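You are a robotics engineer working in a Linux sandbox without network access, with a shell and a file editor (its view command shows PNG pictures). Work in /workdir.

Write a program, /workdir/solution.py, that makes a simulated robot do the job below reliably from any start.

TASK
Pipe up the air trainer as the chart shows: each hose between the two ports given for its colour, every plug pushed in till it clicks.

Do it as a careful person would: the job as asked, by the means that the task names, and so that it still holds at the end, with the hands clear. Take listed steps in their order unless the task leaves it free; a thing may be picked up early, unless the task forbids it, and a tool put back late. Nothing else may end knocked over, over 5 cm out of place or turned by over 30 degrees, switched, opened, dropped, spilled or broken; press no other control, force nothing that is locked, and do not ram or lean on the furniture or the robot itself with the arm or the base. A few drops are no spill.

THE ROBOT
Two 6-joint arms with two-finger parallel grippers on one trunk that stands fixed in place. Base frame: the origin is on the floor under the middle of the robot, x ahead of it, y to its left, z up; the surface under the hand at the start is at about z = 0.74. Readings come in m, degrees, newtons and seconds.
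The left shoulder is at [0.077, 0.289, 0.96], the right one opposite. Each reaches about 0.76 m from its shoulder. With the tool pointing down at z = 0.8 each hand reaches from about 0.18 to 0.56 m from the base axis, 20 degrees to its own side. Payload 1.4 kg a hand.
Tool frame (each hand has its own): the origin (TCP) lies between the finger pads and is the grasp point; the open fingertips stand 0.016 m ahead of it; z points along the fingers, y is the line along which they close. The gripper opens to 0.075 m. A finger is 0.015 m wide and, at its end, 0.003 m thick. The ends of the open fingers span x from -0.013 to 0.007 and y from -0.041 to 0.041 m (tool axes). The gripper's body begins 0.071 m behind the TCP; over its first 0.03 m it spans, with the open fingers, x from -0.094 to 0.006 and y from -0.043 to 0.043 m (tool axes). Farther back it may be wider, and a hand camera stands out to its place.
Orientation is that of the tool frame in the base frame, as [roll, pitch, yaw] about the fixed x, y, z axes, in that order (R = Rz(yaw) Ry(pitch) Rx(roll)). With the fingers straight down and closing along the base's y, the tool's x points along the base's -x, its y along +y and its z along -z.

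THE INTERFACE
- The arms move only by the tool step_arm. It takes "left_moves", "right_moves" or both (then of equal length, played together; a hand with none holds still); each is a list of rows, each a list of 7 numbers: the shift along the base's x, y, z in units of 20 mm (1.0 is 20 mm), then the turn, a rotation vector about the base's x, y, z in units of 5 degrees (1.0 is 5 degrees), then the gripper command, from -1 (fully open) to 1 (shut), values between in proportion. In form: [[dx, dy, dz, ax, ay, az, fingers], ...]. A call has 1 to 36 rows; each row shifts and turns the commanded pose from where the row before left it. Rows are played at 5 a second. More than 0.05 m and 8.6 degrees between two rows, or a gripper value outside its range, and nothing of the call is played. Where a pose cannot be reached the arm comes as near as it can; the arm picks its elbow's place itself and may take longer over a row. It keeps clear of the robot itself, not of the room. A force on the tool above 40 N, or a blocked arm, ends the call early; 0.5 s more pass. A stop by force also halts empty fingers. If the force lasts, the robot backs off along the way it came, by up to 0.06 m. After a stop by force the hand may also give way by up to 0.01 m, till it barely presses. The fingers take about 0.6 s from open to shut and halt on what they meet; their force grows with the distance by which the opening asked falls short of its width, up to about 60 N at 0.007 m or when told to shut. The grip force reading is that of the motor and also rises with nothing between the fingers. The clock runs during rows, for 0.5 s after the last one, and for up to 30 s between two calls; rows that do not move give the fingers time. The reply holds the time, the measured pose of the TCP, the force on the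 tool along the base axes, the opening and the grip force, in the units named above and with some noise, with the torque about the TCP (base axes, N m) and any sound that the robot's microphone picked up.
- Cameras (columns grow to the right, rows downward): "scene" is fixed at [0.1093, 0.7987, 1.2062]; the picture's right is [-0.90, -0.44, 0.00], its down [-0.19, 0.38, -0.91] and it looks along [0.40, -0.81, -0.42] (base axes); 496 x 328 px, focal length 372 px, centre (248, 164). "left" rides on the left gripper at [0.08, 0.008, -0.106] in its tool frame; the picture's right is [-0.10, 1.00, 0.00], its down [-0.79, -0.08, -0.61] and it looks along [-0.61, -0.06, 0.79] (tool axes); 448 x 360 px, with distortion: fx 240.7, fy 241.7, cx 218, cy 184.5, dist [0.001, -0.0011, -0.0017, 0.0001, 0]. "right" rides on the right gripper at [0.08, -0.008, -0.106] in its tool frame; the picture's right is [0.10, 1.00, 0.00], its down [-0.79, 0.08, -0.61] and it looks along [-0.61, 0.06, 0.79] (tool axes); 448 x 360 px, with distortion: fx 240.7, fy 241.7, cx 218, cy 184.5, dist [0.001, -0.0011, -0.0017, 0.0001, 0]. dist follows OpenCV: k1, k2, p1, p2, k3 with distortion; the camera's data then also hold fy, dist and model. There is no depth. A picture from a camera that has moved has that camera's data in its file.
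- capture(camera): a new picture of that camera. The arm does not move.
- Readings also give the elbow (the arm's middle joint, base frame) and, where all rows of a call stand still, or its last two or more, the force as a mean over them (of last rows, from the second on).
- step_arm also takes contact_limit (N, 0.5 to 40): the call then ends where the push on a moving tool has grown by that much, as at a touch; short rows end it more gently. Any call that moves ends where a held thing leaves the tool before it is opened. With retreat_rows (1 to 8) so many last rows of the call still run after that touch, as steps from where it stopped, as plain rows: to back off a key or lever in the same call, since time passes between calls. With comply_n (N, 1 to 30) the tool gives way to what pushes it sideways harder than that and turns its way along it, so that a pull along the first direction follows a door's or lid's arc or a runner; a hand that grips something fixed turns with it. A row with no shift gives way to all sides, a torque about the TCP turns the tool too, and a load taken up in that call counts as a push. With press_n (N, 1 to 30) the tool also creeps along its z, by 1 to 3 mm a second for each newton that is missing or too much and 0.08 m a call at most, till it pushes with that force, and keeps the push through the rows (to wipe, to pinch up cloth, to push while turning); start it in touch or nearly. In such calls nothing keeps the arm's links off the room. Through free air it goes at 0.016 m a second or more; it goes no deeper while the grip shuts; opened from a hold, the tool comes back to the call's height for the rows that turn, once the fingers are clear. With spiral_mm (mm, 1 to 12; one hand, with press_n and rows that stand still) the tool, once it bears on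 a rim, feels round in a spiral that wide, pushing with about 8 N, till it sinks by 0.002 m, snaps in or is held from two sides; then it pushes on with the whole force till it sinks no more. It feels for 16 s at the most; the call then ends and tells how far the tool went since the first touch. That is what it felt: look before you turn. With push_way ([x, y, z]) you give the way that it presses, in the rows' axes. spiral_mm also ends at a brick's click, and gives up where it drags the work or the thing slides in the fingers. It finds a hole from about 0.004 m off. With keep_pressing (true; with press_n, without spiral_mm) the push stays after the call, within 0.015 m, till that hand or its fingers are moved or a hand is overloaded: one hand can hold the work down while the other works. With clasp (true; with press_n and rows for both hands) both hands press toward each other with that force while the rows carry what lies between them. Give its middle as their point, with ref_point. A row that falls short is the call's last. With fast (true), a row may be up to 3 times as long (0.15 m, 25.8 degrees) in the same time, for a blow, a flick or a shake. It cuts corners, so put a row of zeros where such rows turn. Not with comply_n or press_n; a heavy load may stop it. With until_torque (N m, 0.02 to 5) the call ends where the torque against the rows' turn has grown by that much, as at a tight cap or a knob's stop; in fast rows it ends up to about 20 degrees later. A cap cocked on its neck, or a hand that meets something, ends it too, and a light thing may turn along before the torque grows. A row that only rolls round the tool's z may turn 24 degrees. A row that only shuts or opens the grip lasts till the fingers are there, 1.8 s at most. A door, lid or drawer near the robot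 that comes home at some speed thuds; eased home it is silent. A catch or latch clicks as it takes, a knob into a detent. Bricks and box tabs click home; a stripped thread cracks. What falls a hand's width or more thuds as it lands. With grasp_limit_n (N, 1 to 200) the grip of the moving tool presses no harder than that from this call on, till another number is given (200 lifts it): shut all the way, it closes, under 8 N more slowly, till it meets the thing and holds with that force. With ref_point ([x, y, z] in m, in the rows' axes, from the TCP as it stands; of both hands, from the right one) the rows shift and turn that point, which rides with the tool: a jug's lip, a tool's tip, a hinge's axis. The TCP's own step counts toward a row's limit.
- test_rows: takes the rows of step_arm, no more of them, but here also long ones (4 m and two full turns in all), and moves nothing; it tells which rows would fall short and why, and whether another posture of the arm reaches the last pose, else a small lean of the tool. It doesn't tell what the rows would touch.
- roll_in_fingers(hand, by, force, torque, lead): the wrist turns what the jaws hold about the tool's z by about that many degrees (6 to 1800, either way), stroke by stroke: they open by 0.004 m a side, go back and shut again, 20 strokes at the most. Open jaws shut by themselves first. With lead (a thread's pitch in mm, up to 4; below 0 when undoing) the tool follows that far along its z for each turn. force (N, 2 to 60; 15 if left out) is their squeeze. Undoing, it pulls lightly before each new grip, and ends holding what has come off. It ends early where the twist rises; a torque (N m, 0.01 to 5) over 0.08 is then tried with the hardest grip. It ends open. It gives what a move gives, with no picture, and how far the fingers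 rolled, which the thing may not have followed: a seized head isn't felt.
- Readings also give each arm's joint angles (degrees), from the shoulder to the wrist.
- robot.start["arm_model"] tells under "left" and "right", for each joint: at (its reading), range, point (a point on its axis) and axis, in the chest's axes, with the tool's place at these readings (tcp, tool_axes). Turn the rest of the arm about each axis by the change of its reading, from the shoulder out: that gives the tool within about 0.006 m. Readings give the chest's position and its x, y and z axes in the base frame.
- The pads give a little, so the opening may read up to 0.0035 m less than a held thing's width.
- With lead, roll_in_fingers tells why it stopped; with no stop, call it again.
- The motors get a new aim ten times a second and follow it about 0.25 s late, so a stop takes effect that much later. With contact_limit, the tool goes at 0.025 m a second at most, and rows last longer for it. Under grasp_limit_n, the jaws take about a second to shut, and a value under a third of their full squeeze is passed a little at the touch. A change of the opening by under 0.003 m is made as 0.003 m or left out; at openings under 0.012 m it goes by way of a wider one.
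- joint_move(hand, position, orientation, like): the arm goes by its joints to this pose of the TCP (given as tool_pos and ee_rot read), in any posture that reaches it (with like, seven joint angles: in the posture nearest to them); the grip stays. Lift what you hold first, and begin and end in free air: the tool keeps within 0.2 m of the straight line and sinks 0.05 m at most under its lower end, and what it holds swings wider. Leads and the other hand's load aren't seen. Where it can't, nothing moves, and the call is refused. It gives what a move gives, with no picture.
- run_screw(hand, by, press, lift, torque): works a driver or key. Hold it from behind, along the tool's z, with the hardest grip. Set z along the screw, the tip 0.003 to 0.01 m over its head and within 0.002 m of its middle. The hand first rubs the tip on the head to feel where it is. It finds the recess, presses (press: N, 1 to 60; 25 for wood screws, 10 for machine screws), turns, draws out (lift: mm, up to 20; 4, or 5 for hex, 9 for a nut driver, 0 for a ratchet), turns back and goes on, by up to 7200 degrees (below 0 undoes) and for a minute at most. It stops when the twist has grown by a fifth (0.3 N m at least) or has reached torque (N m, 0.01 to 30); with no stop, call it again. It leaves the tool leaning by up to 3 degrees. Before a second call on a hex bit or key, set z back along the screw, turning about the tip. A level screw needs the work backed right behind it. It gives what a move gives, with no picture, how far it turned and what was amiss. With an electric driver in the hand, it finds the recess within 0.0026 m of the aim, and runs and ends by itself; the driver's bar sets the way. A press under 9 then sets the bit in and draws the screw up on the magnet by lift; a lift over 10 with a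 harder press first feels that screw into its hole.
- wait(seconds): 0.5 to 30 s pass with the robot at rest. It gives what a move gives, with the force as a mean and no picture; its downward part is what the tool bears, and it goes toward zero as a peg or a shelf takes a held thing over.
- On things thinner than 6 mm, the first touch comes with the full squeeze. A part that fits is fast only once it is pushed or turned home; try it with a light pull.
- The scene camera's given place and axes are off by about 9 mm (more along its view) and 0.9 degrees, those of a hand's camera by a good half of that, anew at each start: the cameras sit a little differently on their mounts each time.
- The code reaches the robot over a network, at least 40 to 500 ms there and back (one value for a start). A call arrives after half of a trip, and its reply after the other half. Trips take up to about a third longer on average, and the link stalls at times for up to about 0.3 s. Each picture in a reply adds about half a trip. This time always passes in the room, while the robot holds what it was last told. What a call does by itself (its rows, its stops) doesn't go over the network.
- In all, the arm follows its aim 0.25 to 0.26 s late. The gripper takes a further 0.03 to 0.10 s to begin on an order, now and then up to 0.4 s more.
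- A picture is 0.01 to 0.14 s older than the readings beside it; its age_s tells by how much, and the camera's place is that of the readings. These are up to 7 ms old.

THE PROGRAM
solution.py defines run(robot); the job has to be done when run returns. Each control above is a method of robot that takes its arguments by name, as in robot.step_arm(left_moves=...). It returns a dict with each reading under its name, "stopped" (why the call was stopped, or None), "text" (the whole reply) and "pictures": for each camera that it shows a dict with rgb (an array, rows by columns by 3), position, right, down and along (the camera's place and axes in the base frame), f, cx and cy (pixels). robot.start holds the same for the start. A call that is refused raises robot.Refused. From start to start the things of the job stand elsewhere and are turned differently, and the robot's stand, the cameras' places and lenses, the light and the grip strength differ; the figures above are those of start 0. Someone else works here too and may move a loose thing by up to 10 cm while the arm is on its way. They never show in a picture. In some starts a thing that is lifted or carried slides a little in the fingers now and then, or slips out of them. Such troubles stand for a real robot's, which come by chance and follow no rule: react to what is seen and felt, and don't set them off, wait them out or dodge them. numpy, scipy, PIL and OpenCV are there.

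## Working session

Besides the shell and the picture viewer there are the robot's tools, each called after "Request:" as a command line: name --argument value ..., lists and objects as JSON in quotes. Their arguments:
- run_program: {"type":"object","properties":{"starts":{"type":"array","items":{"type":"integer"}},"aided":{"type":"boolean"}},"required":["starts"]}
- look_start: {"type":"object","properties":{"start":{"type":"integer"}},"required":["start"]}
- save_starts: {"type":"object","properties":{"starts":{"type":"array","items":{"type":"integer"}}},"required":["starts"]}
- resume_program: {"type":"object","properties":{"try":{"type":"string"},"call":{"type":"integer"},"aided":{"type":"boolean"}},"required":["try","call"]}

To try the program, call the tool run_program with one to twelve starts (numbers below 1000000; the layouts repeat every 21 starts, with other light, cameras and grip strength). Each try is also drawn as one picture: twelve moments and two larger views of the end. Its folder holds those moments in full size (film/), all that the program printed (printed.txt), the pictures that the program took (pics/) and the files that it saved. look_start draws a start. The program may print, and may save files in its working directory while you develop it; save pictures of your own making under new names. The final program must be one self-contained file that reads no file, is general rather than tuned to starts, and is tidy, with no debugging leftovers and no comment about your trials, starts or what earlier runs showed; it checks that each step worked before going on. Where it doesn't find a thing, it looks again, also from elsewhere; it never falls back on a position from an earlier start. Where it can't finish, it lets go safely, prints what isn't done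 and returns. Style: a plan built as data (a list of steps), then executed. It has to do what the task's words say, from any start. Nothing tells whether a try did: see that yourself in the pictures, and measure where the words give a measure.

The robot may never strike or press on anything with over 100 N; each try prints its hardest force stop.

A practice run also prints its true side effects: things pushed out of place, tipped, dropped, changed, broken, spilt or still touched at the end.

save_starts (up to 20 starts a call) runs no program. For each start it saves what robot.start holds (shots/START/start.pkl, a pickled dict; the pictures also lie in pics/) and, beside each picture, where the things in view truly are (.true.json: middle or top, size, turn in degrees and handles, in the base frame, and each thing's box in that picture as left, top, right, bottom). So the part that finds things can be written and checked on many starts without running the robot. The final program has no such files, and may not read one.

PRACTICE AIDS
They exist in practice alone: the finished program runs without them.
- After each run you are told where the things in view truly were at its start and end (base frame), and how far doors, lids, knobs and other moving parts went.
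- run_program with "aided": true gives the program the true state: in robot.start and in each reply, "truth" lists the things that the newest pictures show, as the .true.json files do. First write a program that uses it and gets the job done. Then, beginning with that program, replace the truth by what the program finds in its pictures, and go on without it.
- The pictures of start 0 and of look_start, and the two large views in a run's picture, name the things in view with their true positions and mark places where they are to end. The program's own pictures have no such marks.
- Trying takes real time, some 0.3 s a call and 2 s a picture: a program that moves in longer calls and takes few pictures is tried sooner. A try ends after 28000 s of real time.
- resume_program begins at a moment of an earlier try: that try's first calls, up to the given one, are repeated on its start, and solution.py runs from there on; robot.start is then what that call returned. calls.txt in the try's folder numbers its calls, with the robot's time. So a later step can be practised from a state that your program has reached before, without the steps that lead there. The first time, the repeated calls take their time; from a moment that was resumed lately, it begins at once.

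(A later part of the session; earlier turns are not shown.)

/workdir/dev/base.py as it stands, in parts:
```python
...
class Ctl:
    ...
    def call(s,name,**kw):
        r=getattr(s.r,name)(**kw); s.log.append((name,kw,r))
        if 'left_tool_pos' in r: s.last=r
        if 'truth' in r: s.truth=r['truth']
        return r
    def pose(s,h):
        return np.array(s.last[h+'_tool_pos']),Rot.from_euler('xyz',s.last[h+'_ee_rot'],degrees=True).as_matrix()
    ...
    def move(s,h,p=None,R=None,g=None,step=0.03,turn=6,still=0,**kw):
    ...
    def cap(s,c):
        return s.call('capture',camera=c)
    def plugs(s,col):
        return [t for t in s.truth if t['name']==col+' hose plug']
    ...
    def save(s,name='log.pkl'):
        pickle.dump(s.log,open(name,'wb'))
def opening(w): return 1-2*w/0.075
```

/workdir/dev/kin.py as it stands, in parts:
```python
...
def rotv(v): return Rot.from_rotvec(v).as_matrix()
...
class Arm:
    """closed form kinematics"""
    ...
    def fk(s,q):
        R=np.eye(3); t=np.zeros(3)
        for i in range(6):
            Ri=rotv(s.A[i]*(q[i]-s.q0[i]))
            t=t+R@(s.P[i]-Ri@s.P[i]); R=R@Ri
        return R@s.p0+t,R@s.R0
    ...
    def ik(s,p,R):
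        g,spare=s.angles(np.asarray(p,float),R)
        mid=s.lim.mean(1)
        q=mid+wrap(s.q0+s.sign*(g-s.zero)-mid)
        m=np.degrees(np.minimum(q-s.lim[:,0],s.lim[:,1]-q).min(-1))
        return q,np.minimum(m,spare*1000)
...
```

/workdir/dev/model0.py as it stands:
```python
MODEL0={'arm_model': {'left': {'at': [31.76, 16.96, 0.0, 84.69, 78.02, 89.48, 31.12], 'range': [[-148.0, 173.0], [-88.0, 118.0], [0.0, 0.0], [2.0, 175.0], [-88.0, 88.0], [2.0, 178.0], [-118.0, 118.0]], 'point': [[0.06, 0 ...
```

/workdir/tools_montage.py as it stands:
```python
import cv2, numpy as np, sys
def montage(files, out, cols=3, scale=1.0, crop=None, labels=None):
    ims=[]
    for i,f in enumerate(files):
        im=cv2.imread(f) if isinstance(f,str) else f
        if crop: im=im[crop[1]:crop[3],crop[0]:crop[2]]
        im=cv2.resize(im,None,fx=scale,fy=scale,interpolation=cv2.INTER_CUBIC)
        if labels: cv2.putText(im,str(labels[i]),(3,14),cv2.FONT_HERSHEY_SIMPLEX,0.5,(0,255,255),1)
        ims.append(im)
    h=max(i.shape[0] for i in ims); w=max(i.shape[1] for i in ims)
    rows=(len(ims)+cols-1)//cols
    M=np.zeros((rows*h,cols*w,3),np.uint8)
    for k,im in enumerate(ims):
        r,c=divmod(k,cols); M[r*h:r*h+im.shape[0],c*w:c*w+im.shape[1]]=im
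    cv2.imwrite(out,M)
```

View /workdir/tmp/m1.png

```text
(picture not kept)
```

```bash
cd /workdir; cat runs/006*/calls.txt | tail -8; python3 - <<'E'
import pickle
L=pickle.load(open('runs/006_start0/log.pkl','rb'))
pickle.dump({k:L[0][2][k] for k in ('arm_model','chest position')},open('dev/model0.pkl','wb'))
open('dev/model0.py','w').write('MODEL0='+repr({k:L[0][2][k] for k in ('arm_model','chest position')})+'\n')
print(L[24][2]['text'])
from tools_montage import *
P='runs/006_start0/pics/'
montage([cv2.imread(P+'030_left.png')[90:230,160:280],cv2.imread(P+'031_right.png')[70:210,150:270],cv2.imread(P+'026_left.png')[90:230,160:280],cv2.imread(P+'027_right.png')[70:210,150:270]],'tmp/m1.png',4,4)
E
cat > dev/e4.py <<'E'
def run(robot):
    c=Ctl(robot,MODEL0); t0=time.time()
    print(robot.start.keys())
    def sh():
        pl=max(c.plugs('blue'),key=lambda t:t['centre'][2]); print('      plug',pl['centre'],pl['tilt'],pl['yaw'])
    try:
        c.g['left']=1
        c.call('wait',seconds=0.5); c.cmd['left']=c.pose('left')
        sh()
        p,R=c.cmd['left']
        for k in range(1,9):
            r=c.move('left',p+[0,0,-0.005*k],R,step=0.003,still=1); sh()
            if r['stopped'] or 'click' in r['text']: break
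        print(r['text'])
        c.cap('left'); c.cap('right')
        print('real',time.time()-t0)
    finally:
        c.save()
E
cat dev/kin.py dev/model0.py dev/base.py dev/e4.py > solution.py
```

```text
19 26.5 s step_arm
20 27.8 s step_arm
21 29.1 s step_arm
22 29.3 s capture
23 29.6 s capture
24 38.0 s step_arm
25 38.2 s capture
26 38.5 s capture
t: 38.0
left_tool_pos: [0.4713, 0.1751, 0.8183]
left_ee_rot: [-179.4, 57.8, 165.6]
left_contact_force: [-11.4, 3.5, 4.6]
left_mean force: [-4.14, 0.68, 9.32]
left_wrist_torque: [-0.06, -0.19, 0.0]
left_opening: 0.0123
left_grip_force: 60.2
left_joint angles: [17.5, 23.3, 0.0, 140.7, -41.8, 92.1, 1.7]
left_elbow: [0.179, 0.2619, 1.202]
right_tool_pos: [0.4192, 0.0186, 0.8797]
right_ee_rot: [179.5, 49.5, -111.2]
right_contact_force: [-0.7, -0.2, 0.3]
right_mean force: [-0.03, 0.1, 0.01]
right_wrist_torque: [-0.04, 0.01, -0.02]
right_opening: 0.075
right_grip_force: 0.1
right_joint angles: [34.9, 24.0, 0.0, 110.0, 2.1, 64.4, -23.7]
right_elbow: [0.164, -0.2271, 1.201]
left joints allow a turn about the tool's z of: [120.0, -120.0]
the left tool went since the first touch: [-0.0016, 0.0005, -0.007]
chest position: [-0.0004, -0.0002, 0.9602]
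chest axes: [[1.0, 0.0, 0.0004], [0.0, 1.0, 0.0], [-0.0004, 0.0, 1.0]]
stopped in row 3 (left hand): it sank and bears again, or is held from two sides; the commanded pose is now the measured one
```

Request:
resume_program --try "006_start0" --call 26 --aided true

```text
start 0: the program ran to its end; ended at 43 s after 5 calls; force stops 1, the hardest at 50 N; side effects: air blue hose b is still touched; picture: runs/007_start0/film.png
truly, at the start (base frame, m): blue hose middle [0.475, 0.349, 0.743]; blue hose plug middle [0.367, 0.392, 0.747], turned -98.0 degrees; blue hose plug middle [0.359, 0.337, 0.747], turned -98.0 degrees; green hose middle [0.51, 0.26, 0.743]; green hose plug middle [0.429, 0.292, 0.747], turned -97.0 degrees; green hose plug middle [0.422, 0.237, 0.747], turned -97.0 degrees; red hose middle [0.536, -0.309, 0.743]; red hose plug middle [0.447, -0.287, 0.747], turned -86.0 degrees; red hose plug middle [0.45, -0.342, 0.747], turned -86.0 degrees; yellow hose middle [0.502, -0.436, 0.743]; yellow hose plug middle [0.411, -0.42, 0.747], turned -82.0 degrees; yellow hose plug middle [0.418, -0.475, 0.747], turned -83.0 degrees; trainer push button middle [0.475, 0.04, 0.799], slid to -0.0 (shut 0.0, open 0.004)
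truly, at the end (base frame, m): blue hose middle [0.538, 0.229, 0.793]; blue hose plug middle [0.433, 0.329, 0.747], turned -136.0 degrees; blue hose plug middle [0.486, 0.17, 0.817], turned -101.0 degrees; green hose middle [0.508, 0.265, 0.743]; green hose plug middle [0.427, 0.306, 0.747], turned -101.0 degrees; green hose plug middle [0.422, 0.237, 0.747], turned -97.0 degrees; trainer push button middle [0.475, 0.04, 0.799], slid to -0.0 (shut 0.0, open 0.004); piping chart middle [0.747, -0.103, 0.873], turned -96.0 degrees
truly, parts that move: trainer push button slides from 0 (shut) to 4 (open) mm: -0 at the start, -0 to -0 on the way, -0 at the end
dict_keys(['stopped', 'text', 't', 'left_tool_pos', 'left_ee_rot', 'left_contact_force', 'left_wrist_torque', 'left_opening', 'left_grip_force', 'left_joint angles', 'left_elbow', 'right_tool_pos', 'right_ee_rot', 'right_contact_force', 'right_wrist_torque', 'right_opening', 'right_grip_force', 'right_joint angles', 'right_elbow', 'chest position', 'chest axes', 'taken', 'truth', 'pictures', 'arm_model'])
      plug [0.486, 0.17, 0.818] 3 -102.0
2 left t 41.1 to [0.4711 0.1752 0.8133] m 34 err mm [0.3 0.  3.2] deg [0. 0. 0.] F [-18.9, 5.9, 21.9] open 0.0123 59.8 stop None []
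      plug [0.486, 0.17, 0.818] 4 -102.0
3 left t 42.4 to [0.4711 0.1752 0.8083] m 34 err mm [ 0.8 -0.1  9.1] deg [-0.2 -0.7  0. ] F [-10.6, 1.8, 9.5] open 0.0123 60.3 stop stopped in row 3 (left hand): the force on the tool passed its limit at 50 N (the readings are from after the stop); the commanded pose is now the measured one ['stops so far: 1, the hardest at 50 N', 'stopped in row 3 (left hand): the force on the tool passed its limit at 50 N (the readings are from after the stop); the commanded pose is now the measured one']
      plug [0.486, 0.17, 0.818] 4 -101.0
t: 42.4
left_tool_pos: [0.4719, 0.1751, 0.8174]
left_ee_rot: [-179.4, 58.5, 165.6]
left_contact_force: [-10.6, 1.8, 9.5]
left_wrist_torque: [0.04, -0.27, 0.02]
left_opening: 0.0123
left_grip_force: 60.3
left_joint angles: [17.5, 23.9, 0.0, 141.0, -43.3, 92.1, 1.7]
left_elbow: [0.1809, 0.2619, 1.2011]
right_tool_pos: [0.4193, 0.0186, 0.8796]
right_ee_rot: [179.5, 49.5, -111.2]
right_contact_force: [-0.2, 0.9, -0.7]
right_wrist_torque: [-0.02, -0.02, -0.01]
right_opening: 0.075
right_grip_force: 0.1
right_joint angles: [34.9, 24.0, 0.0, 110.0, 2.1, 64.4, -23.7]
right_elbow: [0.164, -0.227, 1.201]
left joints allow a turn about the tool's z of: [120.0, -120.0]
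chest position: [-0.0004, 0.0001, 0.9598]
chest axes: [[1.0, 0.0, 0.0005], [0.0, 1.0, 0.0], [-0.0005, 0.0, 1.0]]
stops so far: 1, the hardest at 50 N
stopped in row 3 (left hand): the force on the tool passed its limit at 50 N (the readings are from after the stop); the commanded pose is now the measured one
real 9.237099409103394
```

View /workdir/tmp/m1.png

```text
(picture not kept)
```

```bash
cd /workdir; cat > dev/e4.py <<'E'
def run(robot):
    c=Ctl(robot,MODEL0); t0=time.time()
    def sh(r):
        pl=max(c.plugs('blue'),key=lambda t:t['centre'][2]); print('      plug',pl['centre'],pl['tilt'],pl['yaw'],'mean',r.get('left_mean force'),'tq',r['left_wrist_torque'],'tcp',r['left_tool_pos'],r['left_ee_rot'])
    try:
        c.g['left']=1
        r=c.call('wait',seconds=0.5); c.cmd['left']=c.pose('left')
        sh(r)
        p,R=c.cmd['left']
        for z in (8,11,14,17,20,23,26,29,32,35,38,41):
            r=c.move('left',p+[0,0,-0.001*z],R,step=0.004,still=2); sh(r)
            if r['stopped'] or 'click' in r['text']: break
        c.cap('left'); c.cap('right')
        c.call('wait',seconds=0.5)
        r=c.move('left',g=opening(0.03),still=2); sh(r)
        c.cap('left'); c.cap('right')
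        print('real',time.time()-t0)
    finally:
        c.save()
E
cat dev/kin.py dev/model0.py dev/base.py dev/e4.py > solution.py
```

```text
(no output)
```

Request:
resume_program --try "006_start0" --call 23 --aided true

```text
start 0: the program ran to its end; ended at 51 s after 19 calls; force stops 0; side effects: none; picture: runs/008_start0/film.png
truly, at the start (base frame, m): blue hose middle [0.475, 0.349, 0.743]; blue hose plug middle [0.367, 0.392, 0.747], turned -98.0 degrees; blue hose plug middle [0.359, 0.337, 0.747], turned -98.0 degrees; green hose middle [0.51, 0.26, 0.743]; green hose plug middle [0.429, 0.292, 0.747], turned -97.0 degrees; green hose plug middle [0.422, 0.237, 0.747], turned -97.0 degrees; red hose middle [0.536, -0.309, 0.743]; red hose plug middle [0.447, -0.287, 0.747], turned -86.0 degrees; red hose plug middle [0.45, -0.342, 0.747], turned -86.0 degrees; yellow hose middle [0.502, -0.436, 0.743]; yellow hose plug middle [0.411, -0.42, 0.747], turned -82.0 degrees; yellow hose plug middle [0.418, -0.475, 0.747], turned -83.0 degrees; trainer push button middle [0.475, 0.04, 0.799], slid to -0.0 (shut 0.0, open 0.004)
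truly, at the end (base frame, m): blue hose middle [0.564, 0.262, 0.76]; blue hose plug middle [0.43, 0.324, 0.747], turned -104.0 degrees; blue hose plug middle [0.507, 0.157, 0.802], turned -72.0 degrees; green hose middle [0.508, 0.265, 0.743]; green hose plug middle [0.427, 0.306, 0.747], turned -102.0 degrees; green hose plug middle [0.422, 0.237, 0.747], turned -97.0 degrees; red hose plug middle [0.447, -0.287, 0.747], turned -86.0 degrees; yellow hose plug middle [0.411, -0.42, 0.747], turned -82.0 degrees; yellow hose plug middle [0.418, -0.475, 0.747], turned -83.0 degrees; trainer push button middle [0.475, 0.04, 0.799], slid to -0.0 (shut 0.0, open 0.004); piping chart middle [0.747, -0.103, 0.873], turned -96.0 degrees
truly, parts that move: trainer push button slides from 0 (shut) to 4 (open) mm: -0 at the start, -0 to -0 on the way, -0 at the end
mm [ 3.  -1.3  6.1] deg [-0.5 -1.  -0. ] F [-2.5, 0.9, 7.2] open 0.0123 60.3 stop None []
      plug [0.489, 0.169, 0.824] 10 -103.0 mean [-1.59, 0.53, 7.16] tq [-0.02, 0.07, -0.02] tcp [0.4742, 0.1747, 0.8267] [179.7, 51.4, 165.0]
7 left t 39.3 to [0.4712 0.176  0.8176] m 41 err mm [ 5.1 -1.4  8. ] deg [-0.6 -1.6  0.1] F [-4.8, 0.4, 9.6] open 0.0123 60.0 stop None []
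      plug [0.491, 0.169, 0.823] 16 -103.0 mean [-4.69, 0.54, 9.89] tq [0.03, 0.01, 0.0] tcp [0.4763, 0.1746, 0.8256] [179.7, 52.0, 165.1]
8 left t 40.6 to [0.4712 0.176  0.8146] m 41 err mm [ 7.1 -2.5 10.1] deg [-0.9 -2.3 -0. ] F [-5.1, 0.9, 10.4] open 0.0123 60.7 stop None []
      plug [0.493, 0.168, 0.823] 21 -103.0 mean [-4.81, 1.72, 10.75] tq [-0.03, 0.05, -0.01] tcp [0.4783, 0.1735, 0.8247] [179.8, 52.7, 165.1]
9 left t 41.9 to [0.4712 0.176  0.8116] m 41 err mm [ 8.6 -2.4 12.2] deg [-1.  -2.7 -0. ] F [-6.1, 1.4, 12.1] open 0.0123 59.7 stop None []
      plug [0.495, 0.168, 0.822] 25 -103.0 mean [-5.5, 1.84, 11.82] tq [0.0, 0.07, 0.03] tcp [0.4798, 0.1736, 0.8238] [179.8, 53.2, 165.1]
10 left t 43.2 to [0.4712 0.176  0.8086] m 40 err mm [10.6 -3.1 13.8] deg [-1.1 -3.2 -0. ] F [-10.2, 3.1, 16.1] open 0.0126 60.3 stop None []
      plug [0.496, 0.168, 0.821] 30 -103.0 mean [-8.4, 1.93, 14.52] tq [0.01, 0.13, 0.01] tcp [0.4818, 0.1729, 0.8224] [179.8, 53.7, 165.1]
11 left t 44.5 to [0.4712 0.176  0.8056] m 40 err mm [11.6 -3.3 15.6] deg [-1.2 -3.6 -0. ] F [-6.7, 2.5, 14.1] open 0.0126 59.7 stop None []
      plug [0.498, 0.168, 0.82] 35 -103.0 mean [-7.17, 1.73, 15.05] tq [0.05, 0.14, 0.0] tcp [0.4828, 0.1727, 0.8212] [179.8, 54.1, 165.1]
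12 left t 45.9 to [0.4712 0.176  0.8026] m 40 err mm [11.5 -3.6 15. ] deg [-1.2 -3.6  0.1] F [-7.3, 2.2, 15.6] open 0.0126 60.1 stop None []
      plug [0.499, 0.167, 0.82] 38 -104.0 mean [-8.02, 2.23, 15.37] tq [0.02, 0.11, 0.01] tcp [0.4827, 0.1724, 0.8176] [179.8, 54.1, 165.2]
13 left t 47.2 to [0.4712 0.176  0.7996] m 40 err mm [13.5 -4.  16.4] deg [-1.4 -4.2  0.1] F [-5.5, 0.8, 14.2] open 0.0126 59.6 stop None []
      plug [0.501, 0.167, 0.818] 45 -103.0 mean [-6.16, 2.06, 14.56] tq [0.02, 0.12, -0.03] tcp [0.4847, 0.172, 0.816] [179.8, 54.7, 165.2]
17 left t 50.6 to [0.4712 0.176  0.7996] m 40 err mm [ 3.7 -0.7  5.1] deg [-0.4 -1.   0. ] F [-1.7, -0.9, 2.3] open 0.0297 0.0 stop None []
      plug [0.507, 0.157, 0.802] 73 -72.0 mean [-1.39, 0.01, 4.92] tq [-0.02, -0.11, 0.01] tcp [0.4749, 0.1753, 0.8047] [179.6, 51.4, 165.0]
real 48.12712097167969
```

```bash
cd /workdir; cat runs/008*/printed.txt | cut -c1-250
```

```text
      plug [0.486, 0.17, 0.836] 1 -104.0 mean [4.75, -1.82, -3.01] tq [-0.01, -0.03, 0.02] tcp [0.4712, 0.176, 0.8406] [179.4, 50.3, 164.8]
2 left t 32.7 to [0.4712 0.176  0.8326] m 42 err mm [-1.3  0.9  0.7] deg [0.1 0.3 0.1] F [-0.2, -1.5, 3.8] open 0.0123 59.9 stop None []
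      plug [0.485, 0.171, 0.83] 1 -103.0 mean [-0.37, -0.54, 3.48] tq [0.03, 0.11, 0.0] tcp [0.4699, 0.1769, 0.8333] [179.4, 50.0, 164.9]
3 left t 34.0 to [0.4712 0.176  0.8296] m 41 err mm [-0.9  1.   1.1] deg [0.1 0.3 0.1] F [0.4, -0.7, 2.7] open 0.0123 59.6 stop None []
      plug [0.485, 0.172, 0.827] 1 -103.0 mean [-0.05, -0.87, 3.19] tq [0.04, 0.1, 0.05] tcp [0.4703, 0.177, 0.8307] [179.4, 50.0, 164.9]
4 left t 35.4 to [0.4712 0.176  0.8266] m 41 err mm [-0.7 -0.3  1.8] deg [-0.1  0.1 -0.1] F [-1.9, -0.6, 7.1] open 0.0123 60.0 stop None []
      plug [0.486, 0.17, 0.825] 1 -104.0 mean [-1.87, 0.33, 5.51] tq [0.02, 0.07, -0.01] tcp [0.4705, 0.1757, 0.8284] [179.6, 50.2, 164.9]
5 left t 36.7 to [0.4712 0.176  0.8236] m 41 err mm [ 2.  -1.   4.3] deg [-0.4 -0.7 -0.1] F [-3.4, 0.3, 8.8] open 0.0123 60.0 stop None []
      plug [0.488, 0.17, 0.825] 7 -104.0 mean [-3.58, 1.18, 8.26] tq [0.01, 0.1, -0.04] tcp [0.4732, 0.175, 0.8279] [179.7, 51.1, 164.9]
6 left t 38.0 to [0.4712 0.176  0.8206] m 41 err mm [ 3.  -1.3  6.1] deg [-0.5 -1.  -0. ] F [-2.5, 0.9, 7.2] open 0.0123 60.3 stop None []
      plug [0.489, 0.169, 0.824] 10 -103.0 mean [-1.59, 0.53, 7.16] tq [-0.02, 0.07, -0.02] tcp [0.4742, 0.1747, 0.8267] [179.7, 51.4, 165.0]
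7 left t 39.3 to [0.4712 0.176  0.8176] m 41 err mm [ 5.1 -1.4  8. ] deg [-0.6 -1.6  0.1] F [-4.8, 0.4, 9.6] open 0.0123 60.0 stop None []
      plug [0.491, 0.169, 0.823] 16 -103.0 mean [-4.69, 0.54, 9.89] tq [0.03, 0.01, 0.0] tcp [0.4763, 0.1746, 0.8256] [179.7, 52.0, 165.1]
8 left t 40.6 to [0.4712 0.176  0.8146] m 41 err mm [ 7.1 -2.5 10.1] deg [-0.9 -2.3 -0. ] F [-5.1, 0.9, 10.4] open 0.0123 60.7 stop None []
      plug [0.493, 0.168, 0.823] 21 -103.0 mean [-4.81, 1.72, 10.75] tq [-0.03, 0.05, -0.01] tcp [0.4783, 0.1735, 0.8247] [179.8, 52.7, 165.1]
9 left t 41.9 to [0.4712 0.176  0.8116] m 41 err mm [ 8.6 -2.4 12.2] deg [-1.  -2.7 -0. ] F [-6.1, 1.4, 12.1] open 0.0123 59.7 stop None []
      plug [0.495, 0.168, 0.822] 25 -103.0 mean [-5.5, 1.84, 11.82] tq [0.0, 0.07, 0.03] tcp [0.4798, 0.1736, 0.8238] [179.8, 53.2, 165.1]
10 left t 43.2 to [0.4712 0.176  0.8086] m 40 err mm [10.6 -3.1 13.8] deg [-1.1 -3.2 -0. ] F [-10.2, 3.1, 16.1] open 0.0126 60.3 stop None []
      plug [0.496, 0.168, 0.821] 30 -103.0 mean [-8.4, 1.93, 14.52] tq [0.01, 0.13, 0.01] tcp [0.4818, 0.1729, 0.8224] [179.8, 53.7, 165.1]
11 left t 44.5 to [0.4712 0.176  0.8056] m 40 err mm [11.6 -3.3 15.6] deg [-1.2 -3.6 -0. ] F [-6.7, 2.5, 14.1] open 0.0126 59.7 stop None []
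      plug [0.498, 0.168, 0.82] 35 -103.0 mean [-7.17, 1.73, 15.05] tq [0.05, 0.14, 0.0] tcp [0.4828, 0.1727, 0.8212] [179.8, 54.1, 165.1]
12 left t 45.9 to [0.4712 0.176  0.8026] m 40 err mm [11.5 -3.6 15. ] deg [-1.2 -3.6  0.1] F [-7.3, 2.2, 15.6] open 0.0126 60.1 stop None []
      plug [0.499, 0.167, 0.82] 38 -104.0 mean [-8.02, 2.23, 15.37] tq [0.02, 0.11, 0.01] tcp [0.4827, 0.1724, 0.8176] [179.8, 54.1, 165.2]
13 left t 47.2 to [0.4712 0.176  0.7996] m 40 err mm [13.5 -4.  16.4] deg [-1.4 -4.2  0.1] F [-5.5, 0.8, 14.2] open 0.0126 59.6 stop None []
      plug [0.501, 0.167, 0.818] 45 -103.0 mean [-6.16, 2.06, 14.56] tq [0.02, 0.12, -0.03] tcp [0.4847, 0.172, 0.816] [179.8, 54.7, 165.2]
17 left t 50.6 to [0.4712 0.176  0.7996] m 40 err mm [ 3.7 -0.7  5.1] deg [-0.4 -1.   0. ] F [-1.7, -0.9, 2.3] open 0.0297 0.0 stop None []
      plug [0.507, 0.157, 0.802] 73 -72.0 mean [-1.39, 0.01, 4.92] tq [-0.02, -0.11, 0.01] tcp [0.4749, 0.1753, 0.8047] [179.6, 51.4, 165.0]
real 48.12712097167969
```

```bash
cd /workdir; cat >> dev/kin.py <<'E'
def jac(s,q):
    R=np.eye(3); t=np.zeros(3); ps=[];ax=[]
    for i in range(6):
        ps.append(R@s.P[i]+t); ax.append(R@s.A[i])
        Ri=rotv(s.A[i]*(q[i]-s.q0[i]))
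        t=t+R@(s.P[i]-Ri@s.P[i]); R=R@Ri
    p=R@s.p0+t
    return np.array([np.r_[np.cross(a,p-o),a] for a,o in zip(ax,ps)]).T
Arm.jac=jac
E
cat > dev/t.py <<'E'
import sys; sys.path.insert(0,'dev')
from kin import *
import pickle
np.set_printoptions(linewidth=200,suppress=True,precision=2)
Lg=pickle.load(open('runs/008_start0/log.pkl','rb'))
A=Arm(Lg[0][2],'left')
r=Lg[1][2]; p=np.array(r['left_tool_pos']); R=Rot.from_euler('xyz',r['left_ee_rot'],degrees=True).as_matrix()
for n,kw,r in Lg[1:]:
    if n=='capture': continue
    if n=='step_arm': p=p+np.array(kw['left_moves'])[:,:3].sum(0)*0.02
    pm=np.array(r['left_tool_pos']); Rm=Rot.from_euler('xyz',r['left_ee_rot'],degrees=True).as_matrix()
    qc=A.ik(p,R)[0]; q=A.ik(pm,Rm)[0]
    tau=A.jac(q).T@np.r_[r['left_mean force'],r['left_wrist_torque']]
    print(np.degrees(q-qc),tau)
E
python3 dev/t.py
cat > dev/e4.py <<'E'
def run(robot):
    c=Ctl(robot,MODEL0); t0=time.time()
    def sh(r):
        pl=max(c.plugs('blue'),key=lambda t:t['centre'][2]); print('      plug',pl['centre'],pl['tilt'],pl['yaw'],'mean',r.get('left_mean force'),'tq',r['left_wrist_torque'],'tcp',r['left_tool_pos'],r['left_ee_rot'])
    try:
        c.g['left']=1
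        r=c.call('wait',seconds=0.5); c.cmd['left']=c.pose('left')
        sh(r)
        p,R=c.cmd['left']
        for z in (2,4,6,9,12):
            r=c.move('left',p+[0,0,0.001*z],R,step=0.004,still=2); sh(r)
            if r['stopped'] or 'click' in r['text']: break
        print('real',time.time()-t0)
    finally:
        c.save()
E
cat dev/kin.py dev/model0.py dev/base.py dev/e4.py > solution.py
```

```text
[0. 0. 0. 0. 0. 0.] [ 0.14  0.59 -0.93 -0.51 -0.07  0.04]
[-0.06 -0.37  0.04  0.63  0.03  0.04] [ 0.27 -1.28 -0.94 -0.39 -0.09  0.02]
[-0.09 -0.39 -0.07  0.76 -0.    0.01] [ 0.31 -1.22 -1.   -0.43 -0.09  0.06]
[ 0.01 -0.44 -0.05  0.58 -0.11  0.08] [ 0.11 -1.93 -0.97 -0.43 -0.02 -0.  ]
[-0.05 -0.47 -0.   -0.33 -0.24  0.01] [-0.   -2.8  -1.11 -0.52  0.01 -0.02]
[-0.01 -0.65 -0.06 -0.39 -0.12  0.08] [-0.   -2.67 -1.59 -0.78 -0.01  0.01]
[-0.06 -0.68 -0.1  -0.92 -0.07  0.09] [ 0.36 -3.46 -1.37 -0.74 -0.08  0.01]
[-0.02 -0.71 -0.09 -1.6  -0.12  0.09] [-0.1  -3.75 -1.44 -0.81  0.05  0.01]
[-0.11 -0.87 -0.07 -1.97 -0.17  0.02] [-0.11 -4.09 -1.48 -0.85  0.09  0.01]
[-0.09 -0.83 -0.2  -2.38 -0.14  0.02] [ 0.24 -4.79 -1.21 -0.78 -0.04  0.04]
[-0.1  -1.   -0.16 -2.65 -0.14 -0.  ] [ 0.18 -5.17 -1.81 -1.09 -0.   -0.  ]
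[-0.01 -0.88 -0.13 -2.8   0.01  0.11] [ 0.07 -5.18 -1.51 -1.01  0.04  0.01]
[-0.04 -0.78 -0.15 -3.47  0.    0.07] [-0.06 -5.11 -1.93 -1.23  0.06 -0.03]
[-0.04 -0.75 -0.09 -3.67  0.    0.06] [ 0.2  -4.77 -1.74 -1.13 -0.04  0.02]
[-0.1  -0.41 -0.1  -0.59 -0.09  0.03] [ 0.16 -1.94 -1.06 -0.65 -0.03  0.01]
```

Request:
resume_program --try "006_start0" --call 26 --aided true

```text
start 0: the program ran to its end; ended at 47 s after 6 calls; force stops 0; side effects: air blue hose b is still touched; picture: runs/009_start0/film.png
truly, at the start (base frame, m): blue hose middle [0.475, 0.349, 0.743]; blue hose plug middle [0.367, 0.392, 0.747], turned -98.0 degrees; blue hose plug middle [0.359, 0.337, 0.747], turned -98.0 degrees; green hose middle [0.51, 0.26, 0.743]; green hose plug middle [0.429, 0.292, 0.747], turned -97.0 degrees; green hose plug middle [0.422, 0.237, 0.747], turned -97.0 degrees; red hose middle [0.536, -0.309, 0.743]; red hose plug middle [0.447, -0.287, 0.747], turned -86.0 degrees; red hose plug middle [0.45, -0.342, 0.747], turned -86.0 degrees; yellow hose middle [0.502, -0.436, 0.743]; yellow hose plug middle [0.411, -0.42, 0.747], turned -82.0 degrees; yellow hose plug middle [0.418, -0.475, 0.747], turned -83.0 degrees; trainer push button middle [0.475, 0.04, 0.799], slid to -0.0 (shut 0.0, open 0.004)
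truly, at the end (base frame, m): blue hose middle [0.535, 0.23, 0.796]; blue hose plug middle [0.433, 0.329, 0.747], turned -138.0 degrees; blue hose plug middle [0.484, 0.171, 0.818], turned -102.0 degrees; green hose middle [0.508, 0.265, 0.743]; green hose plug middle [0.427, 0.306, 0.747], turned -101.0 degrees; green hose plug middle [0.422, 0.237, 0.747], turned -97.0 degrees; yellow hose plug middle [0.418, -0.475, 0.747], turned -83.0 degrees; trainer push button middle [0.475, 0.04, 0.799], slid to -0.0 (shut 0.0, open 0.004); piping chart middle [0.747, -0.103, 0.873], turned -96.0 degrees
truly, parts that move: trainer push button slides from 0 (shut) to 4 (open) mm: -0 at the start, -0 to -0 on the way, -0 at the end
      plug [0.486, 0.17, 0.818] 3 -102.0 mean [-10.8, 2.99, 5.0] tq [-0.06, -0.17, 0.05] tcp [0.4714, 0.1751, 0.8183] [-179.4, 57.8, 165.6]
2 left t 41.1 to [0.4714 0.1751 0.8203] m 34 err mm [ 0.   0.  -1.5] deg [0.  0.2 0. ] F [-4.1, 2.0, -1.3] open 0.0123 59.8 stop None []
      plug [0.486, 0.17, 0.818] 3 -102.0 mean [-4.65, 1.27, -0.8] tq [-0.02, -0.21, 0.03] tcp [0.4714, 0.1751, 0.8188] [-179.4, 57.6, 165.6]
3 left t 42.4 to [0.4714 0.1751 0.8223] m 35 err mm [ 0.1  0.4 -3. ] deg [0.2 0.5 0.1] F [-0.9, 0.0, -4.7] open 0.0123 60.3 stop None []
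      plug [0.486, 0.17, 0.818] 3 -102.0 mean [0.17, -0.62, -5.18] tq [0.0, -0.19, 0.0] tcp [0.4715, 0.1755, 0.8193] [-179.5, 57.3, 165.6]
4 left t 43.8 to [0.4714 0.1751 0.8243] m 35 err mm [-1.1  0.5 -4.3] deg [ 0.3  0.9 -0. ] F [5.0, -2.4, -10.4] open 0.0123 60.0 stop None []
      plug [0.485, 0.17, 0.818] 1 -102.0 mean [5.19, -1.9, -10.13] tq [0.03, -0.17, 0.06] tcp [0.4703, 0.1756, 0.82] [-179.5, 56.9, 165.5]
5 left t 45.1 to [0.4714 0.1751 0.8273] m 35 err mm [-1.7  0.8 -6.8] deg [ 0.4  1.3 -0. ] F [7.5, -2.9, -12.8] open 0.0123 59.8 stop None []
      plug [0.484, 0.171, 0.818] 2 -102.0 mean [5.98, -2.35, -12.06] tq [0.01, -0.1, 0.06] tcp [0.4697, 0.1759, 0.8205] [-179.5, 56.4, 165.5]
6 left t 46.5 to [0.4714 0.1751 0.8303] m 35 err mm [-2.6  0.7 -9. ] deg [ 0.5  1.7 -0. ] F [14.5, -4.9, -17.7] open 0.0123 60.6 stop None []
      plug [0.484, 0.171, 0.818] 3 -102.0 mean [13.69, -4.95, -18.51] tq [0.06, 0.02, 0.06] tcp [0.4688, 0.1758, 0.8213] [-179.5, 56.0, 165.5]
real 14.312355995178223
```

```bash
cd /workdir; cat > dev/e4.py <<'E'
K=np.array([300,300,300,10,10,10.])
def run(robot):
    c=Ctl(robot,MODEL0); t0=time.time()
    def sh(r):
        pl=max(c.plugs('blue'),key=lambda t:t['centre'][2]); print('      plug',pl['centre'],pl['tilt'],pl['yaw'],'mean',r.get('left_mean force'),'tq',r['left_wrist_torque'],'tcp',r['left_tool_pos'],r['left_ee_rot'])
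    try:
        c.g['left']=1
        r=c.call('wait',seconds=0.5); c.cmd['left']=c.pose('left')
        sh(r)
        p,R=c.cmd['left']; A=c.arm['left']
        q=A.ik(p,R)[0]; J=A.jac(q)
        for F in (5,10,15,20,25,30,35,0):
            r=c.move('left',*A.fk(q+J.T@[0,0,-F,0,0,0]/K),step=0.01,turn=2,still=2); sh(r)
            if r['stopped'] or 'click' in r['text']: break
        r=c.move('left',g=opening(0.03),still=2); sh(r)
        r=c.move('left',c.cmd['left'][0]-R[:,2]*0.03,still=2); sh(r)
        c.cap('left'); c.cap('right')
        print('real',time.time()-t0)
    finally:
        c.save()
E
cat dev/kin.py dev/model0.py dev/base.py dev/e4.py > solution.py
```

```text
(no output)
```

Request:
resume_program --try "006_start0" --call 26 --aided true

```text
start 0: the program ran to its end; ended at 52 s after 10 calls; force stops 0; side effects: none; picture: runs/010_start0/film.png
truly, at the start (base frame, m): blue hose middle [0.475, 0.349, 0.743]; blue hose plug middle [0.367, 0.392, 0.747], turned -98.0 degrees; blue hose plug middle [0.359, 0.337, 0.747], turned -98.0 degrees; green hose middle [0.51, 0.26, 0.743]; green hose plug middle [0.429, 0.292, 0.747], turned -97.0 degrees; green hose plug middle [0.422, 0.237, 0.747], turned -97.0 degrees; red hose middle [0.536, -0.309, 0.743]; red hose plug middle [0.447, -0.287, 0.747], turned -86.0 degrees; red hose plug middle [0.45, -0.342, 0.747], turned -86.0 degrees; yellow hose middle [0.502, -0.436, 0.743]; yellow hose plug middle [0.411, -0.42, 0.747], turned -82.0 degrees; yellow hose plug middle [0.418, -0.475, 0.747], turned -83.0 degrees; trainer push button middle [0.475, 0.04, 0.799], slid to -0.0 (shut 0.0, open 0.004)
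truly, at the end (base frame, m): blue hose middle [0.536, 0.23, 0.792]; blue hose plug middle [0.433, 0.329, 0.747], turned 156.0 degrees; blue hose plug middle [0.485, 0.17, 0.812], turned -102.0 degrees; green hose middle [0.508, 0.265, 0.743]; green hose plug middle [0.427, 0.306, 0.747], turned -101.0 degrees; green hose plug middle [0.422, 0.237, 0.747], turned -97.0 degrees; trainer push button middle [0.475, 0.04, 0.799], slid to -0.0 (shut 0.0, open 0.004); piping chart middle [0.747, -0.103, 0.873], turned -96.0 degrees
truly, parts that move: trainer push button slides from 0 (shut) to 4 (open) mm: -0 at the start, -0 to -0 on the way, -0 at the end
      plug [0.486, 0.17, 0.818] 3 -102.0 mean [-10.8, 2.99, 5.0] tq [-0.06, -0.17, 0.05] tcp [0.4714, 0.1751, 0.8183] [-179.4, 57.8, 165.6]
2 left t 41.5 to [0.4535 0.1805 0.7986] m 34 err mm [16.6 -5.5 17.7] deg [-1.5 -5.  -0.1] F [-10.6, 4.2, 14.0] open 0.0123 59.8 stop None []
      plug [0.486, 0.17, 0.818] 3 -102.0 mean [-9.58, 3.14, 12.93] tq [-0.08, -0.3, -0.01] tcp [0.4701, 0.175, 0.8163] [-179.5, 57.2, 165.4]
3 left t 43.3 to [0.434  0.1865 0.7809] m 34 err mm [ 34.3 -10.   32.7] deg [-2.9 -9.6  0.2] F [-9.6, 2.1, 19.3] open 0.0123 60.3 stop None []
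      plug [0.486, 0.17, 0.818] 3 -102.0 mean [-10.47, 1.91, 19.35] tq [-0.01, -0.41, 0.02] tcp [0.4683, 0.1765, 0.8136] [-179.6, 56.2, 165.5]
4 left t 45.0 to [0.4131 0.1928 0.7653] m 34 err mm [ 53.  -16.6  45. ] deg [ -4.4 -14.5   0.1] F [-5.3, 1.8, 19.8] open 0.0123 60.5 stop None []
      plug [0.486, 0.17, 0.818] 3 -102.0 mean [-6.07, 1.5, 19.47] tq [-0.12, -0.56, -0.02] tcp [0.4661, 0.1762, 0.8103] [-179.7, 55.5, 165.3]
5 left t 46.7 to [0.3909 0.1996 0.7519] m 33 err mm [ 70.5 -21.5  50.5] deg [ -5.6 -18.3   0.1] F [-0.3, -1.2, 19.0] open 0.0123 59.9 stop None ['heard: snap']
      plug [0.485, 0.17, 0.814] 1 -102.0 mean [0.16, -0.65, 18.86] tq [-0.15, -0.62, 0.03] tcp [0.4614, 0.1781, 0.8024] [-179.7, 53.6, 165.2]
6 left t 48.5 to [0.3677 0.2067 0.7408] m 33 err mm [100.8 -31.2  70.6] deg [ -8.  -26.1   0.2] F [-4.5, 1.6, 11.3] open 0.0123 59.7 stop stopped in row 5 (left hand): the arm was blocked; the commanded pose is now the measured one ['stops so far: 1', 'stopped in row 5 (left hand): the arm was blocked; the commanded pose is now the measured one']
      plug [0.485, 0.17, 0.812] 1 -102.0 mean [5.31, -1.46, 18.67] tq [-0.01, -0.02, -0.01] tcp [0.4685, 0.1755, 0.8114] [-179.6, 55.9, 165.4]
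7 left t 50.0 to [0.4685 0.1755 0.8114] m 35 err mm [-6.5  1.7 -7.9] deg [ 0.6  1.8 -0. ] F [-4.7, 2.3, 3.6] open 0.0303 0.0 stop None ['stops so far: 1']
      plug [0.485, 0.17, 0.812] 1 -102.0 mean [-4.26, 1.2, 5.13] tq [-0.02, -0.08, 0.0] tcp [0.462, 0.1772, 0.8035] [-179.8, 54.0, 165.2]
8 left t 51.5 to [0.444  0.1821 0.8274] m 29 err mm [ -6.4   1.8 -10.8] deg [ 0.7  2.3 -0.2] F [4.2, -0.8, -5.2] open 0.0303 0.0 stop None ['stops so far: 1']
      plug [0.485, 0.17, 0.812] 1 -102.0 mean [3.38, -0.87, -3.85] tq [-0.01, -0.08, -0.03] tcp [0.4376, 0.1839, 0.8166] [-179.8, 53.5, 165.0]
real 24.734116077423096
```

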